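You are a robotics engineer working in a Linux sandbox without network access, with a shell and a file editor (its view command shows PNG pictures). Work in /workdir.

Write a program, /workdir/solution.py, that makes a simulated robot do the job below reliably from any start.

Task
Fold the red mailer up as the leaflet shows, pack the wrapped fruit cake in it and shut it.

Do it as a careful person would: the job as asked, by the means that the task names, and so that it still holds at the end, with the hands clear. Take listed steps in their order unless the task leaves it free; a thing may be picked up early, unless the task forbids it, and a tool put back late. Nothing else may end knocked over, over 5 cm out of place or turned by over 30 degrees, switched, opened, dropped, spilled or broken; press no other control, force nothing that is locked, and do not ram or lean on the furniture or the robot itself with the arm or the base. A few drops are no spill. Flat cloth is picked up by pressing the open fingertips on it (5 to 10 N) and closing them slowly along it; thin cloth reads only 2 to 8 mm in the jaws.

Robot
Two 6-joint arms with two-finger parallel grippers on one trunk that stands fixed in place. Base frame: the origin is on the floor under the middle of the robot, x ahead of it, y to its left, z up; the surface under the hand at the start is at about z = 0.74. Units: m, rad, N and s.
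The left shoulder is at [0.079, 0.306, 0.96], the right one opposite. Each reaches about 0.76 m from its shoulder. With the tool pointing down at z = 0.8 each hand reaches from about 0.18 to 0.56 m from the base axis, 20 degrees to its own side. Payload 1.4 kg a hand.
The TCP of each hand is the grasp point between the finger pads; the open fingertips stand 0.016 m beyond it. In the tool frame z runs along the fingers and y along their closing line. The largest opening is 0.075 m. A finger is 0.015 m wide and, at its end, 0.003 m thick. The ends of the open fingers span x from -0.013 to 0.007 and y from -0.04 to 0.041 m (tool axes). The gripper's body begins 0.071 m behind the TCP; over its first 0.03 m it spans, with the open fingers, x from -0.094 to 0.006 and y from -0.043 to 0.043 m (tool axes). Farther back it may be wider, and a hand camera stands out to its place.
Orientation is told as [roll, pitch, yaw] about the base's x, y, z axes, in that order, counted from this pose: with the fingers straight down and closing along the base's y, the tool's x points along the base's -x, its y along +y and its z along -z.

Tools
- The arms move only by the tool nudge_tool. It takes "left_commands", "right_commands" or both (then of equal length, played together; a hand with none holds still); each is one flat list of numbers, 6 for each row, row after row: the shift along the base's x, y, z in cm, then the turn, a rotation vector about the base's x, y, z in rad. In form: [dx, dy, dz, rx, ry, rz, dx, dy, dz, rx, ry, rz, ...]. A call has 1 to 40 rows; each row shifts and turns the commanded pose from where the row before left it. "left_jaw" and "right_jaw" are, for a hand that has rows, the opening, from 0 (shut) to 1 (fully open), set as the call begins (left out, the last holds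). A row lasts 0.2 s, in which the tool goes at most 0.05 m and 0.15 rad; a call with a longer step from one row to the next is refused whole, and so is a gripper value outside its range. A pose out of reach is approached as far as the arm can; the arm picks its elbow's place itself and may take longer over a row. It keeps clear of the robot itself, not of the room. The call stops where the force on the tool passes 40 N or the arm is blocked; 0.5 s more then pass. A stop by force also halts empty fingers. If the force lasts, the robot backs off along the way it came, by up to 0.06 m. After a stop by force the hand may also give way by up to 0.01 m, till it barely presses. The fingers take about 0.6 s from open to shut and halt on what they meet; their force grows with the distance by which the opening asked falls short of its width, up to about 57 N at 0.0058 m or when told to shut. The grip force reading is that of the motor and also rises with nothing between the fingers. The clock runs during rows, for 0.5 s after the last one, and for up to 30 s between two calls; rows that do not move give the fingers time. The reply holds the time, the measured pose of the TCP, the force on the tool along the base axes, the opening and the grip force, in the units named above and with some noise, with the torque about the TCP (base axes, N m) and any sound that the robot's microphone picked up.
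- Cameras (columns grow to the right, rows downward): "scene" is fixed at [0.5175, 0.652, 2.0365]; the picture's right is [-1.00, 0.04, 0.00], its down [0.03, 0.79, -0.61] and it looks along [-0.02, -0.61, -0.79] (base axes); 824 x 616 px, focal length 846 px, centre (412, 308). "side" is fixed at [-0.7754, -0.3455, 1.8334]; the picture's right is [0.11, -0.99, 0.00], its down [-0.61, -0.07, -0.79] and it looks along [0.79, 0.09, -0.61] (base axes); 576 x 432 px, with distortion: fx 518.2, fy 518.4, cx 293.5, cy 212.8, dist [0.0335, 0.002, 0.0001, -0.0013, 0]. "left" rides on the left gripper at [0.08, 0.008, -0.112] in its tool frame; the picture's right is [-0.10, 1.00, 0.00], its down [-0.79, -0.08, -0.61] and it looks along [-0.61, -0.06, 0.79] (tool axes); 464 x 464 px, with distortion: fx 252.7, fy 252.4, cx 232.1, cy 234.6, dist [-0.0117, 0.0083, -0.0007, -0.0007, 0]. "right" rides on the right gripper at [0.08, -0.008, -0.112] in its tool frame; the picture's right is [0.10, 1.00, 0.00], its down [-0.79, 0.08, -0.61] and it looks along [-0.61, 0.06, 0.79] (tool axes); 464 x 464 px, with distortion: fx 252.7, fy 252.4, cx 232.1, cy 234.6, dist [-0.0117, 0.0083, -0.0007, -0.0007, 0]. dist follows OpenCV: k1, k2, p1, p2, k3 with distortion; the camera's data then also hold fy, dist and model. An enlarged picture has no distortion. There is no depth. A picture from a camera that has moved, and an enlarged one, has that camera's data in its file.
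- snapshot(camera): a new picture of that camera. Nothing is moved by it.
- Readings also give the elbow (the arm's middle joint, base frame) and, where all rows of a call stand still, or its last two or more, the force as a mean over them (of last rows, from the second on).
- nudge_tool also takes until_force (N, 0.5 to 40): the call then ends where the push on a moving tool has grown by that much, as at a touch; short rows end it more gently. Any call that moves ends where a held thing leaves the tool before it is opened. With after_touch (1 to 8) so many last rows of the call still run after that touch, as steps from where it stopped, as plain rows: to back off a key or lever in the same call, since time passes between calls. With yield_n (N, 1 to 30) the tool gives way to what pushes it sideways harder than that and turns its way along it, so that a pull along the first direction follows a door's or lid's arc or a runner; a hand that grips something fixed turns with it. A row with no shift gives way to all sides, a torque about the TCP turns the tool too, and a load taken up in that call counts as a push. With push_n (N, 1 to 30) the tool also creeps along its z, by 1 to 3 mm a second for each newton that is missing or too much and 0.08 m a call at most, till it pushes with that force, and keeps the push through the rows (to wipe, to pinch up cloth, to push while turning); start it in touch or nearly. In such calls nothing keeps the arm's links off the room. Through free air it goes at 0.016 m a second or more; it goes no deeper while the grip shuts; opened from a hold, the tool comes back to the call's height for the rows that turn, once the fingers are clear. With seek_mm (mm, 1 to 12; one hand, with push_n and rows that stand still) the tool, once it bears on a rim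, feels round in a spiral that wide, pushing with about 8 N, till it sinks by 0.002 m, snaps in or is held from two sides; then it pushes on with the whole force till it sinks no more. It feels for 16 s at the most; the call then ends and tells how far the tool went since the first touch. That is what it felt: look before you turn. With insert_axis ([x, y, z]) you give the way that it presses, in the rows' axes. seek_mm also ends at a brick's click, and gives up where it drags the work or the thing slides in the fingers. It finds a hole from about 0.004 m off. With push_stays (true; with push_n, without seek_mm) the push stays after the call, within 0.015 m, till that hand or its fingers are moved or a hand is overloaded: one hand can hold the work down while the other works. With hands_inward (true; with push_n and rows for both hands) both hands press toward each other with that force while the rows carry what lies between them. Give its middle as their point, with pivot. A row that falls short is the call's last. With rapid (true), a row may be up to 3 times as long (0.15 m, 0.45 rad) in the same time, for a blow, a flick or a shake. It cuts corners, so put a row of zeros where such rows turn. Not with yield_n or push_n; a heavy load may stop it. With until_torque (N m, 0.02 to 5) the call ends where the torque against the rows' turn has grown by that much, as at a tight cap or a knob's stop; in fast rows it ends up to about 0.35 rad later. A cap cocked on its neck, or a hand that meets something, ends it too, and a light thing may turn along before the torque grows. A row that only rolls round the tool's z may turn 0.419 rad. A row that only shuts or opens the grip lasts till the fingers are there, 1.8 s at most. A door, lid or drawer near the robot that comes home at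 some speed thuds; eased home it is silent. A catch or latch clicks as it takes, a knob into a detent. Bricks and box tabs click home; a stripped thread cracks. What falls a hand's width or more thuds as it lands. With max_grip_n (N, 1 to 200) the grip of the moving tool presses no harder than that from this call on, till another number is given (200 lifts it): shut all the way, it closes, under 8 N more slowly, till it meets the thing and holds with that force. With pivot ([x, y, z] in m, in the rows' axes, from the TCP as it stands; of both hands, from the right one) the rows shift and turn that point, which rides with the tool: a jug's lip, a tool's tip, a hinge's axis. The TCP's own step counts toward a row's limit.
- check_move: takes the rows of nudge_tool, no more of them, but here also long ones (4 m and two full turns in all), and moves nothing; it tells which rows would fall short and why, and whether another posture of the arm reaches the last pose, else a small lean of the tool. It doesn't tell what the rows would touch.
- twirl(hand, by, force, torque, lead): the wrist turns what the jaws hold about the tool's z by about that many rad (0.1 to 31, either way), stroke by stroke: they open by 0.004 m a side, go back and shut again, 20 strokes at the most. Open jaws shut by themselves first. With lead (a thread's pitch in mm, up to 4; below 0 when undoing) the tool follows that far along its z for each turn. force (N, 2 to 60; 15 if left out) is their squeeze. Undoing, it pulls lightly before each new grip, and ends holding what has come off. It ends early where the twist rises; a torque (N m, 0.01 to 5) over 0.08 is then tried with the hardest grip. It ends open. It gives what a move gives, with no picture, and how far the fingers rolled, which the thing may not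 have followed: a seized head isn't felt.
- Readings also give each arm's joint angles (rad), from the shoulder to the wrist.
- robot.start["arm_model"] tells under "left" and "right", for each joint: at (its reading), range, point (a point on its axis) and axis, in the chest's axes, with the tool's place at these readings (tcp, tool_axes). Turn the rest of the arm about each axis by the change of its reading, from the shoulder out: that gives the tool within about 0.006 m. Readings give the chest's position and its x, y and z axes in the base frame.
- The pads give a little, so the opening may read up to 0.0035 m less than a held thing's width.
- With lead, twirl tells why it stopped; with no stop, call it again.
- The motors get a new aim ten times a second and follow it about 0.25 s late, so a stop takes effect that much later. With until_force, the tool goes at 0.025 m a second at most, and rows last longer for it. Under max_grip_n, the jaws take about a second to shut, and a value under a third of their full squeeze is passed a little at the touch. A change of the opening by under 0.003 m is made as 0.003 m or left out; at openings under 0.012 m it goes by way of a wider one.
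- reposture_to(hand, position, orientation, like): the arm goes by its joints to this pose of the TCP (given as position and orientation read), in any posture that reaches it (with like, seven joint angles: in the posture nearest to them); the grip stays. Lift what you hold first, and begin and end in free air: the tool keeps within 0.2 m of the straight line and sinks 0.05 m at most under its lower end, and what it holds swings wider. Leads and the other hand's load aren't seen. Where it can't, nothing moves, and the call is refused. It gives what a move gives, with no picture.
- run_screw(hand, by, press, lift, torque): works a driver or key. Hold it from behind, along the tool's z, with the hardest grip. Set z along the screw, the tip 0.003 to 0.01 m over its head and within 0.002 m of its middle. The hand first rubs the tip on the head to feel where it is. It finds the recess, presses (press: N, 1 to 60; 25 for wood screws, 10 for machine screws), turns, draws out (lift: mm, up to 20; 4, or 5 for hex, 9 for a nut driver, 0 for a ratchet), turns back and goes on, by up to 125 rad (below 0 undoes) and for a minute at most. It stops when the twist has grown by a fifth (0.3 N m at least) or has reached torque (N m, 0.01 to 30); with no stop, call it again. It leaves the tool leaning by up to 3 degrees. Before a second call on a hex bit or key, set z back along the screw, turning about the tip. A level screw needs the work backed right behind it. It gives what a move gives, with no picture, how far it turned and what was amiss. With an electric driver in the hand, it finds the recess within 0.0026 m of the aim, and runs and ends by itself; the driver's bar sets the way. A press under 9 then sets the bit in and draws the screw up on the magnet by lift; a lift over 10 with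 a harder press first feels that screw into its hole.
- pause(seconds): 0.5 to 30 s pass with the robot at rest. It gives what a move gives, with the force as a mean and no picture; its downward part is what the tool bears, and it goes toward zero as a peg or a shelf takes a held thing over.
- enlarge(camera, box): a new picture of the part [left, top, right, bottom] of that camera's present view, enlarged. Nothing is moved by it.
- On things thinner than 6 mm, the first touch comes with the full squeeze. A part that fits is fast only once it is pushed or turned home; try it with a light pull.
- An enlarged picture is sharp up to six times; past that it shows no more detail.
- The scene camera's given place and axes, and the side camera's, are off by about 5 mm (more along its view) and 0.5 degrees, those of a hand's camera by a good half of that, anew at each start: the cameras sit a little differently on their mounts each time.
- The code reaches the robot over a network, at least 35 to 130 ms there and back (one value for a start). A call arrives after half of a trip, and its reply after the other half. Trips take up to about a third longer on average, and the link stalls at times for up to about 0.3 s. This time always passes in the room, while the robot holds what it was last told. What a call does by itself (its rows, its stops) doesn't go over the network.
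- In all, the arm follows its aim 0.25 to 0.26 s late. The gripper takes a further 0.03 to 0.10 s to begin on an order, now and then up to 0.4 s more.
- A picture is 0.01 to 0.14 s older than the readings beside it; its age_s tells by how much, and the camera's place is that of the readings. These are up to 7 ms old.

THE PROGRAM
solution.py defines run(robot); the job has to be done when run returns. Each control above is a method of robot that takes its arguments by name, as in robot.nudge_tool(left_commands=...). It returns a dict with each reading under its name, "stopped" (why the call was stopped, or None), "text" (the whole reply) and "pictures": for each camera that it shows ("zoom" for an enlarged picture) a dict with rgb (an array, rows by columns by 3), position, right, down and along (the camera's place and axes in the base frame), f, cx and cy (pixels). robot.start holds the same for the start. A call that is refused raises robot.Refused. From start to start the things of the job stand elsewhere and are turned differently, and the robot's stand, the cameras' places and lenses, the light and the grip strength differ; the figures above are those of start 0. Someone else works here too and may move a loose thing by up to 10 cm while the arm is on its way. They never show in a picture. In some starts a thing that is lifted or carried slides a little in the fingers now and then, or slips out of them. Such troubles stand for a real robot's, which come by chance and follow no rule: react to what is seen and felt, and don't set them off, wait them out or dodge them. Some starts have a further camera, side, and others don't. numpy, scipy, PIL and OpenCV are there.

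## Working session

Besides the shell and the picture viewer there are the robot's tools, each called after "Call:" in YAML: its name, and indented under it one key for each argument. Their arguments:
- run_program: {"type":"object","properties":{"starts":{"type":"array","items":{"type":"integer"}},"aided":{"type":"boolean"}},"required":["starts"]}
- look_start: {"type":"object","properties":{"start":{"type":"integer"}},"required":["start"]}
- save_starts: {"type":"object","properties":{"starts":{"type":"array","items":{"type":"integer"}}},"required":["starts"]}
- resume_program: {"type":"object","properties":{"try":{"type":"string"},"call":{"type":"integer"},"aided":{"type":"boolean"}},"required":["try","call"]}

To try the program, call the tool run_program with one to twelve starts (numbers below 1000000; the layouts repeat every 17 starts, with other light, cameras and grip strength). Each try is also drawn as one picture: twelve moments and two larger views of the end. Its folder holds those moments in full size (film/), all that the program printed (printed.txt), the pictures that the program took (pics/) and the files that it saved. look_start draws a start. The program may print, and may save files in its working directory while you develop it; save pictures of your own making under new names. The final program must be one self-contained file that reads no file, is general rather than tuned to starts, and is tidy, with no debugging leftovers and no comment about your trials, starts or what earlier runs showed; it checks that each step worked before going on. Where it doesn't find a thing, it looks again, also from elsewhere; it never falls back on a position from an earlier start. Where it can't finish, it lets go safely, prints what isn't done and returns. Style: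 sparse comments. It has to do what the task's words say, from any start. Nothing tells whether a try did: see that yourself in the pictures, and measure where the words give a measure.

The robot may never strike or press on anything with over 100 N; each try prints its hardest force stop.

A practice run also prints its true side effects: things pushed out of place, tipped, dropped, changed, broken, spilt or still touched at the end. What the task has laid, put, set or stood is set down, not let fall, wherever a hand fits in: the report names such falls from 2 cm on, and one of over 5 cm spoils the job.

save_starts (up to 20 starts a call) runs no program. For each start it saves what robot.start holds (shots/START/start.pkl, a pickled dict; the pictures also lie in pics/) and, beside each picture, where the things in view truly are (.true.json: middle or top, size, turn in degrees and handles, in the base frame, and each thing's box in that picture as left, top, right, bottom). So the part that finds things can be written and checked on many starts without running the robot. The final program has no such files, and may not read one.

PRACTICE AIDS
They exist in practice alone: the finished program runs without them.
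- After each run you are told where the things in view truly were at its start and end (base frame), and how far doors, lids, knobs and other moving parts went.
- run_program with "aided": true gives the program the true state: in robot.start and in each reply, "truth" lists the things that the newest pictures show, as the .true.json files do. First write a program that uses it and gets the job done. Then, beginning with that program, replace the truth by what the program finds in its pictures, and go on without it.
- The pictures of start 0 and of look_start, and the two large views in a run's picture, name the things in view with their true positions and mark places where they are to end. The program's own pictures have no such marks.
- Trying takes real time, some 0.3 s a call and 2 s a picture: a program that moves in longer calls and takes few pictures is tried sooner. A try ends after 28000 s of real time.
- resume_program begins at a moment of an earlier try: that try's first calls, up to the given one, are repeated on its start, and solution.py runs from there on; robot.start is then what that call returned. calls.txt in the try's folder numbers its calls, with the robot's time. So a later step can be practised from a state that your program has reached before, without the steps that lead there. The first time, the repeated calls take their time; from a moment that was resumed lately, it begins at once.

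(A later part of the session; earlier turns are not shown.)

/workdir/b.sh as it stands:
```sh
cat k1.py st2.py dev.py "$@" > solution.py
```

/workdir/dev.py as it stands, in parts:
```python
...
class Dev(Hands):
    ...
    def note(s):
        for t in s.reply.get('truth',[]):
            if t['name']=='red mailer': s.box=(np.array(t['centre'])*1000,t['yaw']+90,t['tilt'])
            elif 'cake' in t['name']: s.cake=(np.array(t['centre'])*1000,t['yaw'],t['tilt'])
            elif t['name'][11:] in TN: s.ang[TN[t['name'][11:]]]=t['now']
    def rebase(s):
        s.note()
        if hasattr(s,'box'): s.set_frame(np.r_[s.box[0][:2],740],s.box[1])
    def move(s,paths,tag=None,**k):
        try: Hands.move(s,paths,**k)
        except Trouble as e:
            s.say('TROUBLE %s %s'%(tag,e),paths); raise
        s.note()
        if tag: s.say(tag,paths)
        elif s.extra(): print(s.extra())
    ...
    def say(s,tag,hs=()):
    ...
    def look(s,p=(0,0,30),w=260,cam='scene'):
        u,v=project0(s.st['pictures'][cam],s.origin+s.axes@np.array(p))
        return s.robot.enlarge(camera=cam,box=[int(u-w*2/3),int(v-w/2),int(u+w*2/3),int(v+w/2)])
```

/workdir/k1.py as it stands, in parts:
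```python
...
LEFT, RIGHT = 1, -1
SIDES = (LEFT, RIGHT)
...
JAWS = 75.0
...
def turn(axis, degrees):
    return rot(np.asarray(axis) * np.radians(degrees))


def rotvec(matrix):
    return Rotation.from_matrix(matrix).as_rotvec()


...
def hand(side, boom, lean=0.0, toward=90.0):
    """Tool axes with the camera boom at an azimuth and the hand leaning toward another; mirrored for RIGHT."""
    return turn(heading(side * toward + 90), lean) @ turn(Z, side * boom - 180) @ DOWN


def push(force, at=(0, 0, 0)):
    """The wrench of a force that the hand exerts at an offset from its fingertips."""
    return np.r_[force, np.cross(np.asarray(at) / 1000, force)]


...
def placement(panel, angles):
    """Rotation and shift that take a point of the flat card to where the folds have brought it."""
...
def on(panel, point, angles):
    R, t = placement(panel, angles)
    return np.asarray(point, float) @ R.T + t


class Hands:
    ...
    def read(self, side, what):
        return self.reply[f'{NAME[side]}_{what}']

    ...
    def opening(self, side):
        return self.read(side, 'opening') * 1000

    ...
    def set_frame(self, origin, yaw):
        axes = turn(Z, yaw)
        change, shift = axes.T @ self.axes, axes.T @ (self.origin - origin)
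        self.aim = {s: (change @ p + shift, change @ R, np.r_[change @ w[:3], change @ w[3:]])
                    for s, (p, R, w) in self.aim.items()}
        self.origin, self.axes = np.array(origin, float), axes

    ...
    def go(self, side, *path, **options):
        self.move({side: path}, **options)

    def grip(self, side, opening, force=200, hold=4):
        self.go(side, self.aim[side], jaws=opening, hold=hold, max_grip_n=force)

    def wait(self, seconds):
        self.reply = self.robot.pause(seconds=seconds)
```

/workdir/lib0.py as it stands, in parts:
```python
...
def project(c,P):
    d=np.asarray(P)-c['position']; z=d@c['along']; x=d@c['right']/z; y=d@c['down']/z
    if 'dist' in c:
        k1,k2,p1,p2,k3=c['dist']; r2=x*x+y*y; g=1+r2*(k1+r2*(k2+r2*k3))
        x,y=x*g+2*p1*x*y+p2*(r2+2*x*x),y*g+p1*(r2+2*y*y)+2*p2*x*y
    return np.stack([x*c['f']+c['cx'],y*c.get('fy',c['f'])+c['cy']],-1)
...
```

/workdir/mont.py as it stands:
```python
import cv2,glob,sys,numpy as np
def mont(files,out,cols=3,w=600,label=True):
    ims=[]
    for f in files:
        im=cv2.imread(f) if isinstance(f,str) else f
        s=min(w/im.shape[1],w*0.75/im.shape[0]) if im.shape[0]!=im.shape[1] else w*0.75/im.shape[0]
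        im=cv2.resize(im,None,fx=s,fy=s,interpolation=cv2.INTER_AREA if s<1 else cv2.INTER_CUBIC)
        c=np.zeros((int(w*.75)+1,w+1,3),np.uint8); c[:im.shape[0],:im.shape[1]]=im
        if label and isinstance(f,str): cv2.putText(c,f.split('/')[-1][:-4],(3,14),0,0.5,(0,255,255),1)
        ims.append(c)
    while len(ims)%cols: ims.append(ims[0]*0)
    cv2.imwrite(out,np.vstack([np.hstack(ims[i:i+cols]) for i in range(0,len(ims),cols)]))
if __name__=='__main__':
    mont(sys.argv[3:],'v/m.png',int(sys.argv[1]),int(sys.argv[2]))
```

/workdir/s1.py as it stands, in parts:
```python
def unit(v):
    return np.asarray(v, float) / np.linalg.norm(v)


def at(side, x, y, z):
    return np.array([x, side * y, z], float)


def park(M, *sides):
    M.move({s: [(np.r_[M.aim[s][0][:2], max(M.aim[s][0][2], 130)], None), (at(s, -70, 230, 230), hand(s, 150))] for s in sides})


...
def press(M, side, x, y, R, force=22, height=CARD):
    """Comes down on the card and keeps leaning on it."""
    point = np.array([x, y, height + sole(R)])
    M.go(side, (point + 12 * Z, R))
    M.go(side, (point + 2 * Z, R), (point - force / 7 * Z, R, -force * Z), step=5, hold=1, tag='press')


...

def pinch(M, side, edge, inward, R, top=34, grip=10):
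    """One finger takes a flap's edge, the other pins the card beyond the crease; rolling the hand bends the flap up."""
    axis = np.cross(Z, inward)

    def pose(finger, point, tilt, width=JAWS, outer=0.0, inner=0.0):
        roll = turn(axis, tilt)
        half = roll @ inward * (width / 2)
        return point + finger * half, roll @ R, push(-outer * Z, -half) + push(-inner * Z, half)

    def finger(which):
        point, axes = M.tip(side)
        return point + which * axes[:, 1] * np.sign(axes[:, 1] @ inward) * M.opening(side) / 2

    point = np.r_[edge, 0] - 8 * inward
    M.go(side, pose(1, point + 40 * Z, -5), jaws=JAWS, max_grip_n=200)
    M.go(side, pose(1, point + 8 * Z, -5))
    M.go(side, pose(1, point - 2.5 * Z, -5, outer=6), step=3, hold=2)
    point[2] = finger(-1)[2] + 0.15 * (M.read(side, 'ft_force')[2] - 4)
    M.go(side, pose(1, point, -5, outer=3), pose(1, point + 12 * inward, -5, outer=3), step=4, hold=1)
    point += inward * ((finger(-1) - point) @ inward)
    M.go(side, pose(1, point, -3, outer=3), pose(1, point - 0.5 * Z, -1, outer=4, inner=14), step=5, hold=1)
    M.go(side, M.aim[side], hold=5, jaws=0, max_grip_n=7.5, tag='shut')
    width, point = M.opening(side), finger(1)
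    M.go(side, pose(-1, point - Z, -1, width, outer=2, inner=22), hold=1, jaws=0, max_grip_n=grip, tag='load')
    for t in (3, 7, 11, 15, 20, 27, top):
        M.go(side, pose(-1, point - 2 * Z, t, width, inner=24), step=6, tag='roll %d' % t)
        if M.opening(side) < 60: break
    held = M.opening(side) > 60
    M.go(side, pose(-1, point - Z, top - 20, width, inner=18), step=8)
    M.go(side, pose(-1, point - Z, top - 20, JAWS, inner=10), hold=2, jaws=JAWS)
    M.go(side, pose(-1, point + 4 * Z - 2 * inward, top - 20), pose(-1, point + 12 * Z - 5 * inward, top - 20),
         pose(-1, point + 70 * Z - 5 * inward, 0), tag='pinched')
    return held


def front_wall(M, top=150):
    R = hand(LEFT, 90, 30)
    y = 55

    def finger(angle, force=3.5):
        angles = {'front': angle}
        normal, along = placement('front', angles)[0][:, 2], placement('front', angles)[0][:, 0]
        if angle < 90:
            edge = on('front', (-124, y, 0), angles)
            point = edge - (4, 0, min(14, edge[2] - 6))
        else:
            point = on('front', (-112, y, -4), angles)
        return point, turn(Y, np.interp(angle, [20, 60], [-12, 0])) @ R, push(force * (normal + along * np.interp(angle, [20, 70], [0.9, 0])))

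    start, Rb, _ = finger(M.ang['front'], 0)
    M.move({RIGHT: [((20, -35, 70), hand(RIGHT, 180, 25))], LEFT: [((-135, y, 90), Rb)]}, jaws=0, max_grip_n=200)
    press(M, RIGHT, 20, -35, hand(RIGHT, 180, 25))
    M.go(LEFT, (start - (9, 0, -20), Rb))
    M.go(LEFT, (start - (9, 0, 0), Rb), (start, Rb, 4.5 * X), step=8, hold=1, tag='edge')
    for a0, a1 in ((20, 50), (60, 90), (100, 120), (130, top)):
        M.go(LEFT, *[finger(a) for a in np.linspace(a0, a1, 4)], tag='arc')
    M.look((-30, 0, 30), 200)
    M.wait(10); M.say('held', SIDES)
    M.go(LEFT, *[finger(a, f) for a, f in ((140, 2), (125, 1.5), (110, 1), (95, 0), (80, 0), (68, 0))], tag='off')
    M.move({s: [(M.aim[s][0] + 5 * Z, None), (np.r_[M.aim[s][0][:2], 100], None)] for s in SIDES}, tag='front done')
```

```bash
cd /workdir && for i in 020 021 022; do echo == $i; head -14 runs/${i}_start2/printed.txt | cut -c1-150; done; sed -n '/^def run/,$p' runs/022_start2/solution.py | head -22; ls runs/02[0-4]_start2/pics | grep zoom.png | head -20
```

```text
== 020
CLAMP r[-89 -39 58] e[3.4 -13.9 49.4] a[0 0 -3] F[0 -2 -1] w75.0/0 <right hand out of reach, approached as far as the arm can: row 7 (row 7: the arm w
Traceback (most recent call last):
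  File "solution.py", line 134, in run
    M.path(right=[PB(-53,40,75,-2),PB(-53,10,75,-2)])
    ~~~~~~^^^^^^^^^^^^^^^^^^^^^^^^^^^^^^^^^^^^^^^^^^^
  File "solution.py", line 103, in path
    if 'out of reach' in s.r['text']: s.say('CLAMP',ways); raise RuntimeError('clamp')
                                                           ^^^^^^^^^^^^^^^^^^^^^^^^^^^
RuntimeError: clamp
== 021
down r[-92 -25 0] e[-0.4 0.1 -1.9] a[0 0 0] F[-1 -1 7] w75.0/0  box[0 0 1] 0/0 
shut r[-93 -25 0] e[-3.4 -0.2 -1.9] a[0 1 0] F[-1 0 10] w64.3/6  box[1 0 2] 0/0 fW=1 
load r[-95 -26 0] e[-7.9 -1.0 -2.9] a[0 2 -1] F[-2 2 21] w60.6/8  box[1 0 2] 0/0 fW=3 
t4 r[-93 -26 2] e[-8.5 -0.9 -3.0] a[0 2 0] F[-2 2 20] w60.6/8  box[1 0 2] 0/0 fW=8 
t8 r[-92 -26 4] e[-7.4 -1.2 -3.0] a[0 2 -1] F[-3 1 19] w60.5/8  box[1 0 1] 0/0 fW=12 
t14 r[-90 -27 7] e[-6.2 -1.8 -3.3] a[0 2 0] F[-3 0 17] w60.5/7  box[1 0 1] 0/0 fW=18 
t20 r[-88 -27 10] e[-5.5 -2.3 -3.6] a[0 1 0] F[-3 2 16] w59.5/7  box[1 0 1] 0/0 fW=23 
t28 r[-86 -28 14] e[-5.2 -3.3 -4.0] a[-1 1 0] F[-5 0 13] w59.4/7  box[2 1 1] 0/0 fW=31 
t36 r[-83 -29 16] e[-4.4 -4.3 -5.1] a[-1 1 0] F[-5 0 13] w59.4/7  box[2 1 1] 0/0 fW=39 
t45 r[-80 -32 21] e[0.0 0.0 0.0] a[0 0 0] F[-4 -1 11] w43.0/0 stopped in row 9 (right hand): the held thing left the tool; the comma box[4 2 2] 0/0 fW
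open r[-80 -30 25] e[0.1 -4.5 -5.5] a[0 0 1] F[-2 -1 5] w74.6/0  box[8 2 2] 0/0 fW=17 
up r[-75 -24 82] e[5.7 0.7 -5.4] a[1 -2 1] F[-1 -1 0] w75.0/0  box[11 3 2] 0/0 fW=17 
10s r[-75 -24 82] e[5.7 0.9 -5.4] a[1 -2 1] F[0 0 0] w75.0/0  box[11 3 2] 0/0 fW=17 
== 022
down r[-94 -25 -1] e[-0.4 0.0 -1.4] a[0 0 0] F[0 1 10] w75.0/0  box[0 0 1] 0/0 
shut r[-94 -25 -2] e[-0.3 -0.4 -1.3] a[0 0 0] F[0 1 16] w68.6/10  box[-1 0 1] 0/0 
roll r[-79 -29 12] e[7.6 -3.9 -9.9] a[0 -2 2] F[2 1 17] w45.0/0  box[1 0 2] 0/0 fW=13 
open r[-89 -29 22] e[-1.0 -3.8 -1.8] a[0 1 1] F[2 2 19] w72.3/0  box[0 1 2] 0/0 fW=13 
back r[-101 -26 -1] e[-4.0 -0.5 -1.0] a[0 1 0] F[-1 2 21] w73.3/0  box[0 1 2] 0/0 fW=13 
shut r[-96 -25 -1] e[-2.3 -0.5 -1.2] a[0 0 0] F[-1 0 18] w60.2/13  box[-1 0 2] 0/0 fW=13 
roll r[-84 -30 16] e[-0.3 -5.1 -2.9] a[-1 0 1] F[-1 0 18] w57.6/9  box[-1 0 1] 0/0 fW=56 
open r[-90 -30 21] e[-2.3 -4.5 -2.0] a[0 1 1] F[1 1 17] w71.7/0  box[-1 0 2] 0/0 fW=24 
back r[-103 -27 -1] e[-5.6 -1.5 -0.9] a[0 1 0] F[-1 2 23] w72.5/0  box[-1 0 2] 0/0 fW=20 
shut r[-96 -26 3] e[0.0 0.0 0.0] a[0 0 0] F[-3 2 22] w57.1/4 stopped in row 5 (right hand): the force on the tool passed its limit  box[-2 1 2] 0/0 fW
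more r[-94 -27 5] e[-5.6 -2.3 -0.8] a[-1 1 0] F[-2 1 22] w57.0/4  box[-2 1 2] 0/0 fW=29 
more r[-96 -28 10] e[-7.5 -3.0 3.9] a[-1 2 0] F[-2 2 23] w46.1/34  box[-2 1 2] 0/0 fW=34 
more r[-95 -29 10] e[-12.2 -4.2 4.9] a[-1 3 0] F[-4 2 27] w45.8/32  box[-2 1 2] 0/0 fW=36 
over r[-91 -29 17] e[-9.5 -4.1 6.5] a[-1 3 0] F[-1 2 24] w45.4/30  box[-2 1 2] 0/0 fW=48 
def run(robot):
    M=Rig(robot,[0.37,-0.065],-27)
    y=-25
    def PB(xa,za,w,tilt,P=0,share=1):
        d=Ry(tilt)@[-w/2-1.5,0,0]
        return (np.array([xa,y,za])+d,Ry(tilt)@T(90,0),wr((0,0,-P),-d*share))
    W=lambda:M.r['right_opening']*1000
    M.path(left=[((-220,380,230),T(10,0))]); M.path(right=[((-60,-120,170),T(70,0))],kw=dict(right_jaw=1))
    M.path(right=[PB(-55,40,75,-2),PB(-55,10,75,-2)])
    M.path('down',right=[PB(-55,2,75,-2),PB(-55,2,75,-2,12,0.2)],step=1.5,hold=2)
    xa=-59
    for k in range(2):
        M.path('shut',right=[PB(xa,1,66,-2,18,0.6)],hold=6,kw=dict(right_jaw=0,max_grip_n=12))
        M.path('roll',right=[PB(xa,1,W(),-1,24),PB(xa,0,W(),20,24),PB(xa,-1,W(),40,24)],turn=3,hold=2)
        M.path('open',right=[PB(xa,-1,73,40,22)],hold=2,kw=dict(right_jaw=73/75))
        M.path('back',right=[PB(xa,1,73,-1,20)],turn=5,hold=2)
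    M.path('shut',right=[PB(xa,1,55,0,18)],hold=6,kw=dict(right_jaw=0,max_grip_n=20))
    M.look((-80,y,10),130)
    M.path('more',right=[PB(xa,1,W(),10,18)],hold=4)
    M.path('more',right=[PB(xa,1,W(),10,12)],hold=4,kw=dict(right_jaw=0,max_grip_n=40))
    M.path('more',right=[PB(xa,1,W(),10,12)],hold=4)
    M.look((-80,y,10),130)
014_zoom.png
019_zoom.png
019_zoom.png
024_zoom.png
033_zoom.png
038_zoom.png
026_zoom.png
029_zoom.png
032_zoom.png
```

```bash
cd /workdir && python3 - <<'EOF'
s=open('s1.py').read()
s=s.replace("top=34, grip=10):","top=34, grip=9, span=JAWS, ahead=0, lead=0):")
s=s.replace("width=JAWS, outer","width=span, outer").replace("jaws=JAWS, max_grip_n=200)\n    M.go(side, pose(1, point + 8","jaws=span, max_grip_n=200)\n    M.go(side, pose(1, point + 8")
s=s.replace("    M.go(side, pose(-1, point - Z, -1, width","    point = point + ahead * inward\n    M.go(side, pose(-1, point - Z, -1, width")
s=s.replace("< 60: break","< width - 6: break").replace("held = M.opening(side) > 60","held = M.opening(side) > width - 6")
open('s1.py','w').write(s)
EOF
cat > x1.py <<'EOF'


def run(robot):
    M = Dev(robot, (375, -50), 0); M.ang['front']=20
    M.rebase(); park(M, LEFT)
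    for g in (dict(span=70, grip=7.5), dict(span=70, ahead=6, grip=7.5), dict(span=66, ahead=6, grip=6)):
        print(g)
        ok = pinch(M, RIGHT, (-124, -28), X, hand(RIGHT, 90), **g)
        M.rebase()
        if ok: front_wall(M); break
EOF
sh b.sh s1.py x1.py && python3 fake.py 2 | tail -1
```

```text
front done l[-90 55 100] e[0 0 0] F[0 0 1] w65.0/0 r[20 -35 100] e[0 0 0] F[0 0 -1] w65.0/0
```

Call:
resume_program:
  try: "029_start2"
  call: 16
  aided: true

```text
start 2: the program ran to its end; ended at 115 s after 47 calls; force stops 0; side effects: none; picture: runs/033_start2/film.png
truly, at the start (base frame, m): red mailer middle [0.37, -0.065, 0.741], turned -117.0 degrees; wrapped fruit cake middle [0.632, 0.167, 0.759], turned 20.0 degrees; red mailer inside top [0.374, -0.066, 0.743], turned -117.0 degrees; red mailer left front ear middle [0.35, 0.095, 0.741], turned to -0.0 degrees (shut 90.0, open 0.0); red mailer right outer wall middle [0.306, -0.189, 0.741], turned to 0.0 degrees (shut 90.0, open 0.0); red mailer right front ear middle [0.228, -0.14, 0.741], turned to -0.0 degrees (shut 90.0, open 0.0); red mailer right wall top middle [0.29, -0.22, 0.741], turned to 0.0 degrees (shut 90.0, open 0.0); red mailer front wall middle [0.288, -0.022, 0.741], turned to 0.0 degrees (shut 90.0, open 0.0); red mailer right inner wall middle [0.275, -0.25, 0.741], turned to 0.0 degrees (shut 90.0, open 0.0); red mailer right back ear middle [0.391, -0.224, 0.741], turned to 0.0 degrees (shut 90.0, open 0.0); red mailer left outer wall middle [0.435, 0.06, 0.741], turned to 0.0 degrees (shut 90.0, open 0.0); red mailer left wall top middle [0.451, 0.091, 0.741], turned to 0.0 degrees (shut 90.0, open 0.0); red mailer back wall middle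 [0.453, -0.107, 0.741], turned to -0.0 degrees (shut 90.0, open 0.0); red mailer left inner wall middle [0.466, 0.121, 0.741], turned to 0.0 degrees (shut 90.0, open 0.0); red mailer right lid wing middle [0.48, -0.256, 0.741], turned to 0.0 degrees (shut 90.0, open 0.0); red mailer lid middle [0.534, -0.149, 0.741], turned to -0.0 degrees (shut 90.0, open 0.0)
truly, at the end (base frame, m): red mailer middle [0.376, -0.052, 0.742], turned -95.0 degrees; wrapped fruit cake middle [0.613, 0.293, 0.759], turned 5.0 degrees; red mailer inside top [0.38, -0.052, 0.743], turned -95.0 degrees; red mailer front wall middle [0.283, -0.043, 0.745], turned to 7.2 degrees (shut 90.0, open 0.0); red mailer right front ear middle [0.273, -0.175, 0.745], turned to 0.0 degrees (shut 90.0, open 0.0); red mailer right outer wall middle [0.363, -0.191, 0.742], turned to 0.1 degrees (shut 90.0, open 0.0); red mailer left front ear middle [0.296, 0.088, 0.745], turned to 0.0 degrees (shut 90.0, open 0.0); red mailer right wall top middle [0.36, -0.226, 0.742], turned to 0.0 degrees (shut 90.0, open 0.0); red mailer back wall middle [0.468, -0.06, 0.742], turned to -0.1 degrees (shut 90.0, open 0.0); red mailer left outer wall middle [0.388, 0.088, 0.742], turned to 0.0 degrees (shut 90.0, open 0.0); red mailer right inner wall middle [0.357, -0.26, 0.742], turned to -0.0 degrees (shut 90.0, open 0.0); red mailer right back ear middle [0.455, -0.191, 0.742], turned to 0.0 degrees (shut 90.0, open 0.0); red mailer left wall top middle [0.391, 0.123, 0.742], turned to 0.3 degrees (shut 90.0, open 0.0); red mailer left back ear middle [0.479, 0.072, 0.742], turned to 0.1 degrees (shut 90.0, open 0.0); red mailer left inner wall middle [0.394, 0.157, 0.742], turned to -0.0 degrees (shut 90.0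, open 0.0); red mailer lid middle [0.559, -0.068, 0.741], turned to 0.1 degrees (shut 90.0, open 0.0)
truly, parts that move: red mailer left front ear turns from 90 (shut) to 0 (open) degrees: -0 at the start, -0 to 0.1 on the way, 0 at the end; red mailer right outer wall turns from 90 (shut) to 0 (open) degrees: 0 at the start, 0 to 0.8 on the way, 0.1 at the end; red mailer right front ear turns from 90 (shut) to 0 (open) degrees: -0 at the start, -0 to -0 on the way, 0 at the end; red mailer right wall top turns from 90 (shut) to 0 (open) degrees: 0 at the start, 0 to 0.1 on the way, 0 at the end; red mailer front wall turns from 90 (shut) to 0 (open) degrees: 0 at the start, 0 to 24.3 on the way, 7.2 at the end; red mailer right inner wall turns from 90 (shut) to 0 (open) degrees: 0 at the start, 0 to 0 on the way, -0 at the end; red mailer right back ear turns from 90 (shut) to 0 (open) degrees: 0 at the start, 0 to 0 on the way, 0 at the end; red mailer left outer wall turns from 90 (shut) to 0 (open) degrees: 0 at the start, 0 to 0.1 on the way, 0 at the end
{'span': 70, 'grip': 7.5}
shut r[-87 -26 -1] e[0 2 0] F[-2 1 18] w69.0/10 box[4 0 1] 0/0
load r[-88 -25 -2] e[-1 0 0] F[-2 0 26] w69.0/9
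roll 3 r[-88 -27 0] e[-1 -1 1] F[-1 1 25] w68.8/9 fr=4
roll 7 r[-86 -27 2] e[0 -1 1] F[-2 1 24] w68.6/7 fr=9
roll 11 r[-86 -27 4] e[0 -2 0] F[0 1 25] w68.5/7 fr=13
roll 15 r[-84 -27 7] e[1 -1 0] F[-2 1 24] w68.2/6 fr=18
roll 20 r[-80 -27 7] e[5 -1 -2] F[3 0 21] w52.0/0 box[3 0 1] 0/0 fr=4
pinched r[-91 -27 70] e[1 -1 0] F[1 1 0] w75.0/0 box[-2 1 2] 0/0
{'span': 70, 'ahead': 6, 'grip': 7.5}
shut r[-87 -26 -1] e[-1 2 0] F[-2 1 18] w68.6/10 box[3 -1 1] 1/0
load r[-87 -26 -1] e[-6 0 1] F[-3 1 26] w68.6/10
roll 3 r[-88 -27 1] e[-7 -1 2] F[-2 1 26] w68.5/9 fr=10
roll 7 r[-86 -27 3] e[-6 -1 1] F[-3 1 26] w68.2/8 fr=14
roll 11 r[-86 -27 6] e[-5 -1 2] F[-2 1 24] w68.0/6 fr=18
roll 15 r[-84 -28 8] e[-4 -2 1] F[-2 2 22] w68.0/6
roll 20 r[-81 -27 8] e[-2 -1 -1] F[0 0 15] w52.0/0 box[3 0 2] 1/0 fr=6
pinched r[-86 -25 70] e[1 1 1] F[0 1 0] w74.9/0 box[2 0 2] 1/0
{'span': 66, 'ahead': 6, 'grip': 6}
shut r[-88 -26 -1] e[-2 2 0] F[-1 1 18] w64.2/9 box[5 0 2] -0/0
load r[-88 -27 -1] e[-6 -1 1] F[-4 1 27] w64.2/8
roll 3 r[-89 -28 0] e[-7 -2 1] F[-2 2 25] w64.0/8 fr=11
roll 7 r[-87 -27 3] e[-5 -1 2] F[-2 2 25] w63.8/7 box[5 0 1] -0/0 fr=15
roll 11 r[-87 -27 5] e[-5 -1 1] F[-2 2 25] w63.7/6 fr=19
roll 15 r[-85 -27 8] e[-4 -1 2] F[-1 2 24] w63.5/5 fr=23
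roll 20 r[-85 -28 10] e[-4 -2 1] F[-1 1 19] w63.5/5
roll 27 r[-79 -28 9] e[0 -2 -3] F[2 1 15] w44.0/0 box[5 0 2] -0/0 fr=7
pinched r[-87 -24 70] e[1 2 1] F[0 -1 0] w75.0/0 box[3 0 2] -0/0
```

```bash
cd /workdir && python3 - <<'EOF'
s=open('s1.py').read()
s=s.replace("for t in (3, 7, 11, 15, 20, 27, top):","for t in (8, 16, 25, top):").replace("step=6, tag='roll %d' % t)","step=8, jaws=0, max_grip_n=grip + t / 10, tag='roll %d' % t)")
open('s1.py','w').write(s)
s=open('x1.py').read()
s=s.replace("(dict(span=70, grip=7.5), dict(span=70, ahead=6, grip=7.5), dict(span=66, ahead=6, grip=6))","(dict(span=70, grip=10, ahead=3), dict(span=70, ahead=3, grip=13), dict(span=70, ahead=3, grip=16))")
open('x1.py','w').write(s)
EOF
sh b.sh s1.py x1.py && python3 fake.py 2 | tail -1
```

```text
front done l[-90 55 100] e[0 0 0] F[0 0 1] w65.0/0 r[20 -35 100] e[0 0 0] F[0 0 -1] w65.0/0
```

Call:
resume_program:
  try: "029_start2"
  call: 16
  aided: true

```text
start 2: the program ran to its end; ended at 107 s after 37 calls; force stops 0; side effects: none; picture: runs/034_start2/film.png
truly, at the start (base frame, m): red mailer middle [0.37, -0.065, 0.741], turned -117.0 degrees; wrapped fruit cake middle [0.632, 0.167, 0.759], turned 20.0 degrees; red mailer inside top [0.374, -0.066, 0.743], turned -117.0 degrees; red mailer left front ear middle [0.35, 0.095, 0.741], turned to -0.0 degrees (shut 90.0, open 0.0); red mailer right outer wall middle [0.306, -0.189, 0.741], turned to 0.0 degrees (shut 90.0, open 0.0); red mailer right front ear middle [0.228, -0.14, 0.741], turned to -0.0 degrees (shut 90.0, open 0.0); red mailer right wall top middle [0.29, -0.22, 0.741], turned to 0.0 degrees (shut 90.0, open 0.0); red mailer front wall middle [0.288, -0.022, 0.741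], turned to 0.0 degrees (shut 90.0, open 0.0); red mailer right inner wall middle [0.275, -0.25, 0.741], turned to 0.0 degrees (shut 90.0, open 0.0); red mailer right back ear middle [0.391, -0.224, 0.741], turned to 0.0 degrees (shut 90.0, open 0.0); red mailer left outer wall middle [0.435, 0.06, 0.741], turned to 0.0 degrees (shut 90.0, open 0.0); red mailer left wall top middle [0.451, 0.091, 0.741], turned to 0.0 degrees (shut 90.0, open 0.0); red mailer back wall middle [0.453, -0.107, 0.741], turned to -0.0 degrees (shut 90.0, open 0.0); red mailer left inner wall middle [0.466, 0.121, 0.741], turned to 0.0 degrees (shut 90.0, open 0.0); red mailer right lid wing middle [0.48, -0.256, 0.741], turned to 0.0 degrees (shut 90.0, open 0.0); red mailer lid middle [0.534, -0.149, 0.741], turned to -0.0 degrees (shut 90.0, open 0.0)
truly, at the end (base frame, m): red mailer middle [0.371, -0.052, 0.742], turned -95.0 degrees; wrapped fruit cake middle [0.613, 0.293, 0.759], turned 5.0 degrees; red mailer inside top [0.375, -0.052, 0.743], turned -95.0 degrees; red mailer front wall middle [0.279, -0.043, 0.744], turned to 5.3 degrees (shut 90.0, open 0.0); red mailer right front ear middle [0.268, -0.175, 0.744], turned to 0.0 degrees (shut 90.0, open 0.0); red mailer right outer wall middle [0.358, -0.191, 0.742], turned to 0.1 degrees (shut 90.0, open 0.0); red mailer left front ear middle [0.292, 0.089, 0.744], turned to 0.1 degrees (shut 90.0, open 0.0); red mailer right wall top middle [0.355, -0.226, 0.742], turned to -0.0 degrees (shut 90.0, open 0.0); red mailer back wall middle [0.464, -0.06, 0.742], turned to -0.1 degrees (shut 90.0, open 0.0); red mailer left outer wall middle [0.384, 0.088, 0.742], turned to 0.0 degrees (shut 90.0, open 0.0); red mailer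 right inner wall middle [0.352, -0.26, 0.742], turned to -0.1 degrees (shut 90.0, open 0.0); red mailer right back ear middle [0.45, -0.192, 0.742], turned to 0.0 degrees (shut 90.0, open 0.0); red mailer left wall top middle [0.387, 0.123, 0.742], turned to 0.3 degrees (shut 90.0, open 0.0); red mailer left back ear middle [0.475, 0.072, 0.742], turned to 0.0 degrees (shut 90.0, open 0.0); red mailer left inner wall middle [0.391, 0.157, 0.742], turned to -0.0 degrees (shut 90.0, open 0.0); red mailer lid middle [0.555, -0.069, 0.742], turned to 0.1 degrees (shut 90.0, open 0.0)
truly, parts that move: red mailer left front ear turns from 90 (shut) to 0 (open) degrees: -0 at the start, -0 to 0.1 on the way, 0.1 at the end; red mailer right outer wall turns from 90 (shut) to 0 (open) degrees: 0 at the start, 0 to 0.8 on the way, 0.1 at the end; red mailer right front ear turns from 90 (shut) to 0 (open) degrees: -0 at the start, -0 to -0 on the way, 0 at the end; red mailer right wall top turns from 90 (shut) to 0 (open) degrees: 0 at the start, 0 to 0.1 on the way, -0 at the end; red mailer front wall turns from 90 (shut) to 0 (open) degrees: 0 at the start, 0 to 19.8 on the way, 5.3 at the end; red mailer right inner wall turns from 90 (shut) to 0 (open) degrees: 0 at the start, -0.1 to 0 on the way, -0.1 at the end; red mailer right back ear turns from 90 (shut) to 0 (open) degrees: 0 at the start, 0 to 0 on the way, 0 at the end; red mailer left outer wall turns from 90 (shut) to 0 (open) degrees: 0 at the start, 0 to 0.1 on the way, 0 at the end
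{'span': 70, 'grip': 10, 'ahead': 3}
shut r[-89 -26 -1] e[-1 2 0] F[-2 0 18] w69.1/12 box[2 0 1] 0/0
load r[-89 -26 -1] e[-3 0 1] F[-1 1 27] w69.1/11
roll 8 r[-88 -28 3] e[-3 -2 1] F[-1 2 26] w68.8/10 fr=11
roll 16 r[-80 -26 6] e[4 0 -1] F[2 1 19] w49.8/0 box[1 0 1] 0/0 fr=0
pinched r[-90 -25 69] e[1 1 0] F[2 2 0] w75.0/0 box[-4 1 2] 0/0
{'span': 70, 'ahead': 3, 'grip': 13}
shut r[-87 -24 0] e[-2 4 0] F[-2 2 16] w67.8/6 box[4 0 1] 1/0
load r[-88 -25 -1] e[-4 0 0] F[-1 1 23] w65.9/15 box[5 1 2] 1/0
roll 8 r[-81 -24 2] e[2 0 0] F[1 0 22] w50.2/0 box[3 0 2] 1/0
pinched r[-90 -22 72] e[0 2 2] F[2 2 0] w75.0/0 box[1 1 2] 1/0
{'span': 70, 'ahead': 3, 'grip': 16}
shut r[-87 -26 -1] e[-2 2 0] F[-2 1 18] w68.6/11 box[4 -1 1] -0/0
load r[-87 -26 -2] e[-3 0 1] F[-2 1 25] w68.6/11
roll 8 r[-85 -27 3] e[-2 -1 1] F[-2 2 24] w68.2/16 box[5 -1 1] -0/0 fr=11
roll 16 r[-85 -28 8] e[-3 -2 1] F[-1 2 21] w64.6/11 fr=20
roll 25 r[-84 -28 10] e[-4 -2 -2] F[0 0 17] w50.2/0 box[4 0 2] -0/0 fr=5
pinched r[-90 -24 71] e[0 2 2] F[1 1 -1] w74.9/0 box[1 -1 2] -0/0
```

```bash
cd /workdir
cat top.py; cat lay.py | head -30
```

```text
from lib0 import *
from mont import mont
import json,sys
def truth(i):
    T={}
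    for cam in ['scene','side','left','right']:
        try:
            for t in json.load(open(f'shots/{i}/pics/000_{cam}.true.json'))['things']: T.setdefault(t['name'],t)
        except FileNotFoundError: pass
    return T
def top(c,z,k=400,x0=-0.2,x1=1.0,y0=-0.8,y1=0.6):
    X,Y=np.meshgrid(np.arange(x1,x0,-1/k),np.arange(y1,y0,-1/k),indexing='ij')
    uv=project(c,np.dstack([X,Y,X*0+z])).astype('f4')
    im=cv2.remap(c['rgb'][...,::-1],uv[...,0],uv[...,1],cv2.INTER_LINEAR)
    for x in np.arange(x0,x1,.1): cv2.line(im,(0,int((x1-x)*k)),(9999,int((x1-x)*k)),(0,255,0) if abs(x)<.01 else (0,130,130))
    for y in np.arange(y0,y1,.1): cv2.line(im,(int((y1-y)*k),0),(int((y1-y)*k),9999),(0,255,0) if abs(y)<.01 else (0,130,130))
    return im
if __name__=='__main__':
    S=lambda i:pickle.load(open(f'shots/{i}/start.pkl','rb'))['pictures']
    ims=[top(S(i)['scene'],0.893,x1=0.4) for i in (6,2,13)]
    a=np.hstack(ims)
    ims=[top(S(i)['scene'],0.74) for i in (9,2,13,0,5,14)]
    cv2.imwrite('v/m.png',np.vstack([a,np.hstack(ims[:3]),np.hstack(ims[3:])]))
from top import *
from vis0 import OUT
ims=[]
for i in range(17):
    s=pickle.load(open(f'shots/{i}/start.pkl','rb')); T=truth(i); b=T['red mailer']; k=T.get('wrapped fruit cake')
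    print(i,b['centre'][:2],b['yaw']+90,k and (k['centre'][:2],k['yaw']),np.round(s['left_position'],2),np.round(s['right_position'],2),s['pictures']['scene']['position'].round(2))
    im=top(s['pictures']['scene'],0.74,k=330,x0=0,x1=0.95,y0=-0.75,y1=0.45)
    for y in (0.3,-0.3): cv2.circle(im,(int((0.45-y)*330),int((0.95-0.06)*330)),int(0.48*330),(255,255,0),1)
    cv2.putText(im,str(i),(3,20),0,0.7,(0,255,255),2); ims.append(im)
ims+=[ims[0]*0]*3
cv2.imwrite('v/m.png',np.vstack([np.hstack(ims[i:i+5]) for i in range(0,20,5)]))
```

```bash
cd /workdir && python3 lay.py >/dev/null
```

```text
(no output)
```

View /workdir/v/m.png

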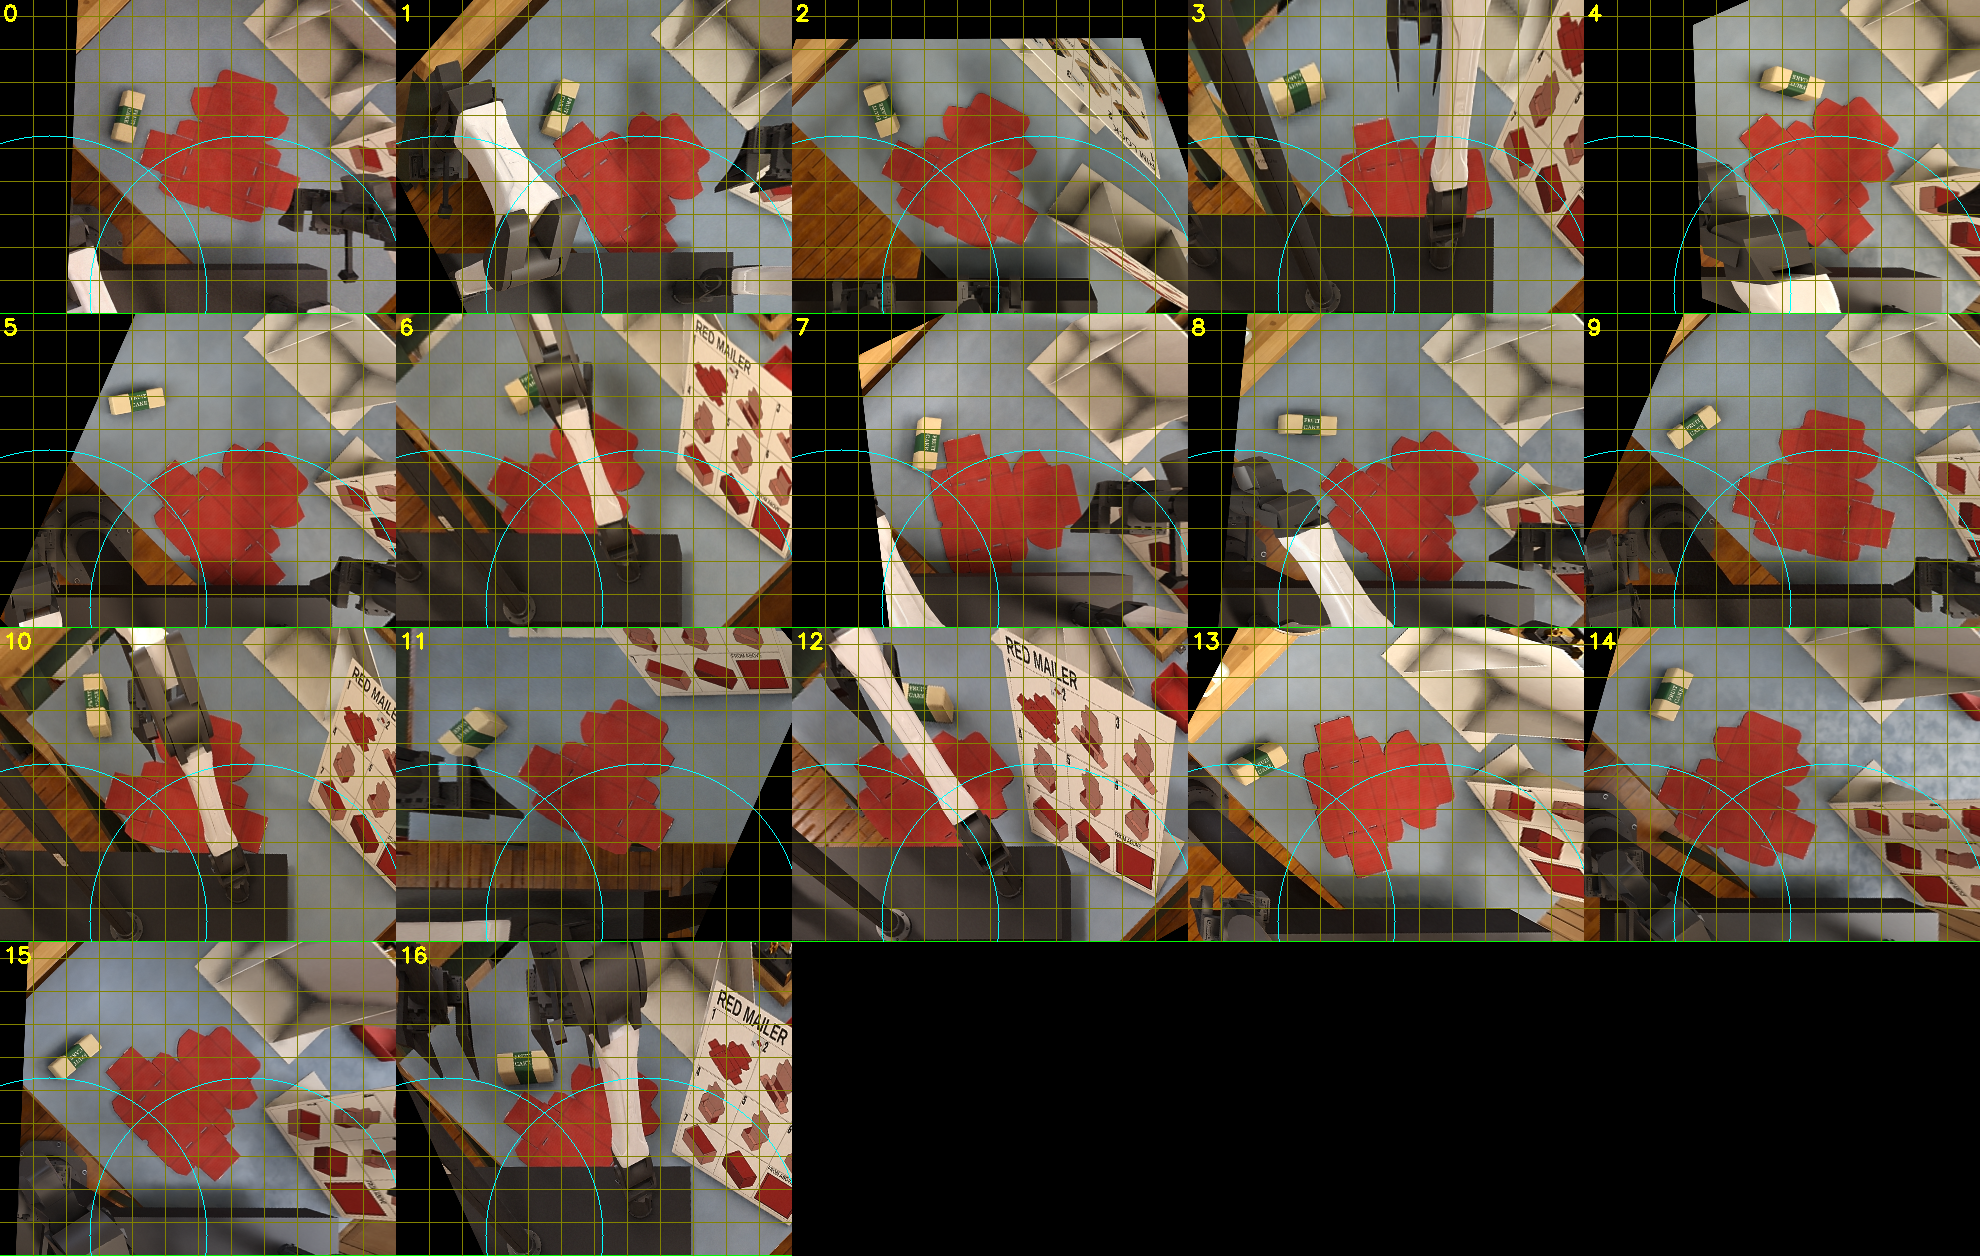

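```bash
cd /workdir
python3 - <<'EOF'
from top import *
for i in (2,13,14,9,0,11):
    c=pickle.load(open(f'shots/{i}/start.pkl','rb'))['pictures']['scene']; o=[]
    for y in ((0.05,0.1,0.2,0.25) if i!=11 else (0.1,0,-.4)):
        x=np.arange(0.2,0.6,0.002); uv=project(c,np.c_[x,x*0+y,x*0+.74]).astype('f4')
        p=cv2.remap(c['rgb'],uv[None,:,0],uv[None,:,1],cv2.INTER_LINEAR)[0].astype(float); b=(p[:,2]-p[:,0])/(p.sum(1)+1)
        k=np.where(b>0.01)[0]; o.append(round(x[k[0]]-y,3) if len(k) else None)
    print(i,o)
EOF
python3 - <<'EOF'
s=open('/workdir/s1.py').read()
a=s.index('def pinch')
s=s[:a]+'''def front_wall(M, top=150):
    R = hand(LEFT, 90, 25)
    y = 78

    def finger(angle, force=3.5):
        angles = {'front': angle}
        normal, along = placement('front', angles)[0][:, 2], placement('front', angles)[0][:, 0]
        if angle < 90:
            point = on('front', (-124, y, 0), angles) - (np.interp(angle, [20, 60], [1, 4]), 0, 14)
        else:
            point = on('front', (-112, y, -4), angles)
        return point, turn(Y, np.interp(angle, [20, 60], [-15, 0])) @ R, push(force * (normal + along * np.interp(angle, [10, 70], [1.3, 0])))

    start, Rb, _ = finger(0, 0)
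    M.move({RIGHT: [((20, -15, 70), hand(RIGHT, 180, 25))], LEFT: [((-135, y + 10, 90), Rb)]}, jaws=0, max_grip_n=200)
    press(M, RIGHT, 20, -15, hand(RIGHT, 180, 25))
    M.go(LEFT, (start + (-11, 6, 30), Rb))
    M.go(LEFT, (start + (-11, 6, 0), Rb), (start, Rb, 5 * X), step=10, hold=1, tag='edge')
    for a0, a1 in ((5, 20), (30, 50), (60, 90), (100, 120), (130, top)):
        M.go(LEFT, *[finger(a) for a in np.linspace(a0, a1, 4)], tag='arc')
    M.look((-30, 0, 30), 200)
    M.wait(10); M.say('held', SIDES)
    M.go(LEFT, *[finger(a, f) for a, f in ((140, 2), (125, 1.5), (110, 1), (95, 0), (80, 0), (68, 0))], tag='off')
    M.move({s: [(M.aim[s][0] + 5 * Z, None), (np.r_[M.aim[s][0][:2], 100], None)] for s in SIDES}, tag='front done')


def drag(M, goal, yaw):
    c, psi = M.axes.T @ (np.r_[goal, 740] - M.origin), yaw - np.degrees(rotvec(M.axes)[2])
    def where(s, f, z): return turn(Z, psi * f) @ at(s, 0, 95 if s > 0 else 140, z) + c * f
    def spot(s, f, z, P=0, drag=0):
        return where(s, f, z), turn(Z, psi * f) @ hand(s, 150, 10), -P * Z + drag * unit(where(s, f + 0.01, z) - where(s, f, z))
    M.move({s: [spot(s, 0, 60), spot(s, 0, 14)] for s in SIDES}, jaws=0)
    M.move({s: [spot(s, 0, 5), spot(s, 0, 2, 8)] for s in SIDES}, step=5)
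    M.move({s: [spot(s, f, 2, 8, 4) for f in np.linspace(0., 1, 10)] for s in SIDES}, hold=2, tag='dragged')
    M.move({s: [spot(s, 1, 2, 8), spot(s, 1, 5), spot(s, 1, 60)] for s in SIDES}, tag='up')
'''
open('/workdir/s1.py','w').write(s)
EOF
```

```text
2 [np.float64(0.496), None, None, None]
13 [None, None, None, None]
14 [np.float64(0.218), np.float64(0.466), np.float64(0.338), np.float64(0.246)]
9 [np.float64(0.282), np.float64(0.282), np.float64(0.28), np.float64(0.28)]
0 [np.float64(0.298), np.float64(0.312), np.float64(0.3), None]
11 [np.float64(0.21), np.float64(0.31), np.float64(0.706)]
```

```bash
cd /workdir && python3 - <<'EOF'
from top import *
for i in (2,13,14):
    c=pickle.load(open(f'shots/{i}/start.pkl','rb'))['pictures']['scene']; o=[]
    for y in (0.15,0.2,0.25,0.3):
        x=np.arange(0.25,0.6,0.002); uv=project(c,np.c_[x,x*0+y,x*0+.74]).astype('f4')
        p=cv2.remap(c['rgb'],uv[None,:,0],uv[None,:,1],cv2.INTER_LINEAR)[0].astype(float); b=(p[:,2]-p[:,0])/(p.sum(1)+1)
        k=np.where(b>-0.08)[0]; o.append(round(float(x[k[0]]-y),3) if len(k) else None)
    print(i,o)
EOF
```

```text
2 [0.134, 0.134, 0.134, 0.134]
13 [0.13, 0.05, 0.0, -0.05]
14 [0.374, 0.318, 0.216, -0.046]
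```

```bash
cd /workdir && cat > x1.py <<'EOF'


def run(robot):
    M = Dev(robot, (370, -50), 0)
    park(M, LEFT, RIGHT)
    c = np.array([632 - 370, 167 + 50, 14.]); R = hand(LEFT, 200, 30, 200)
    M.go(LEFT, (c + 80 * Z, R), (c, R), jaws=JAWS, hold=2)
    M.grip(LEFT, 0, 5, hold=8)
    d = np.array([250, 410, 14.]); R2 = hand(LEFT, 180, 30, 180)
    M.go(LEFT, (c + 25 * Z, R, 3.5 * Z), (d + 25 * Z, R2, 3.5 * Z), step=20, hold=1, tag='carry'); print(M.cake)
    M.go(LEFT, (d, R2), step=8, hold=1, tag='down')
    M.grip(LEFT, JAWS); M.go(LEFT, (d + 90 * Z, R2)); print(M.cake)
    for k in range(2):
        M.rebase(); drag(M, (385, 81), 0)
    M.rebase(); print(M.origin, M.box)
    front_wall(M)
EOF
sh b.sh s1.py x1.py && python3 fake.py 2 | tail -1
```

```text
up l[15 226 60] e[0 0 0] F[0 0 1] w0.0/0 r[15 -9 60] e[0 0 0] F[0 0 -1] w0.0/0Traceback (most recent call last):
  File "/workdir/fake.py", line 27, in <module>
    runpy.run_path('/workdir/solution.py')['run'](Fake(int(sys.argv[1]) if sys.argv[1:] else 2))
    ~~~~~~~~~~~~~~~~~~~~~~~~~~~~~~~~~~~~~~~~~~~~~^^^^^^^^^^^^^^^^^^^^^^^^^^^^^^^^^^^^^^^^^^^^^^^
  File "/workdir/solution.py", line 375, in run
    M.rebase(); print(M.origin, M.box)
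                                ^^^^^
AttributeError: 'Dev' object has no attribute 'box'
```

```bash
cd /workdir && python3 - <<'EOF'
s=open('dev.py').read()
s=s.replace("""    def rebase(s):
        s.note()
""","""    def rebase(s,*fake):
        s.note()
        if fake and not hasattr(s,'box'): s.set_frame(np.r_[fake[0],740],fake[1])
""")
open('dev.py','w').write(s)
s=open('x1.py').read()
s=s.replace("M.rebase(); print(M.origin, M.box)","M.rebase((385, 81), 0); print(M.origin)")
open('x1.py','w').write(s)
EOF
sh b.sh s1.py x1.py && python3 fake.py 2 | tail -1
```

```text
front done l[-90 78 100] e[0 0 0] F[0 0 1] w65.0/0 r[20 -15 100] e[0 0 0] F[0 0 -1] w65.0/0
```

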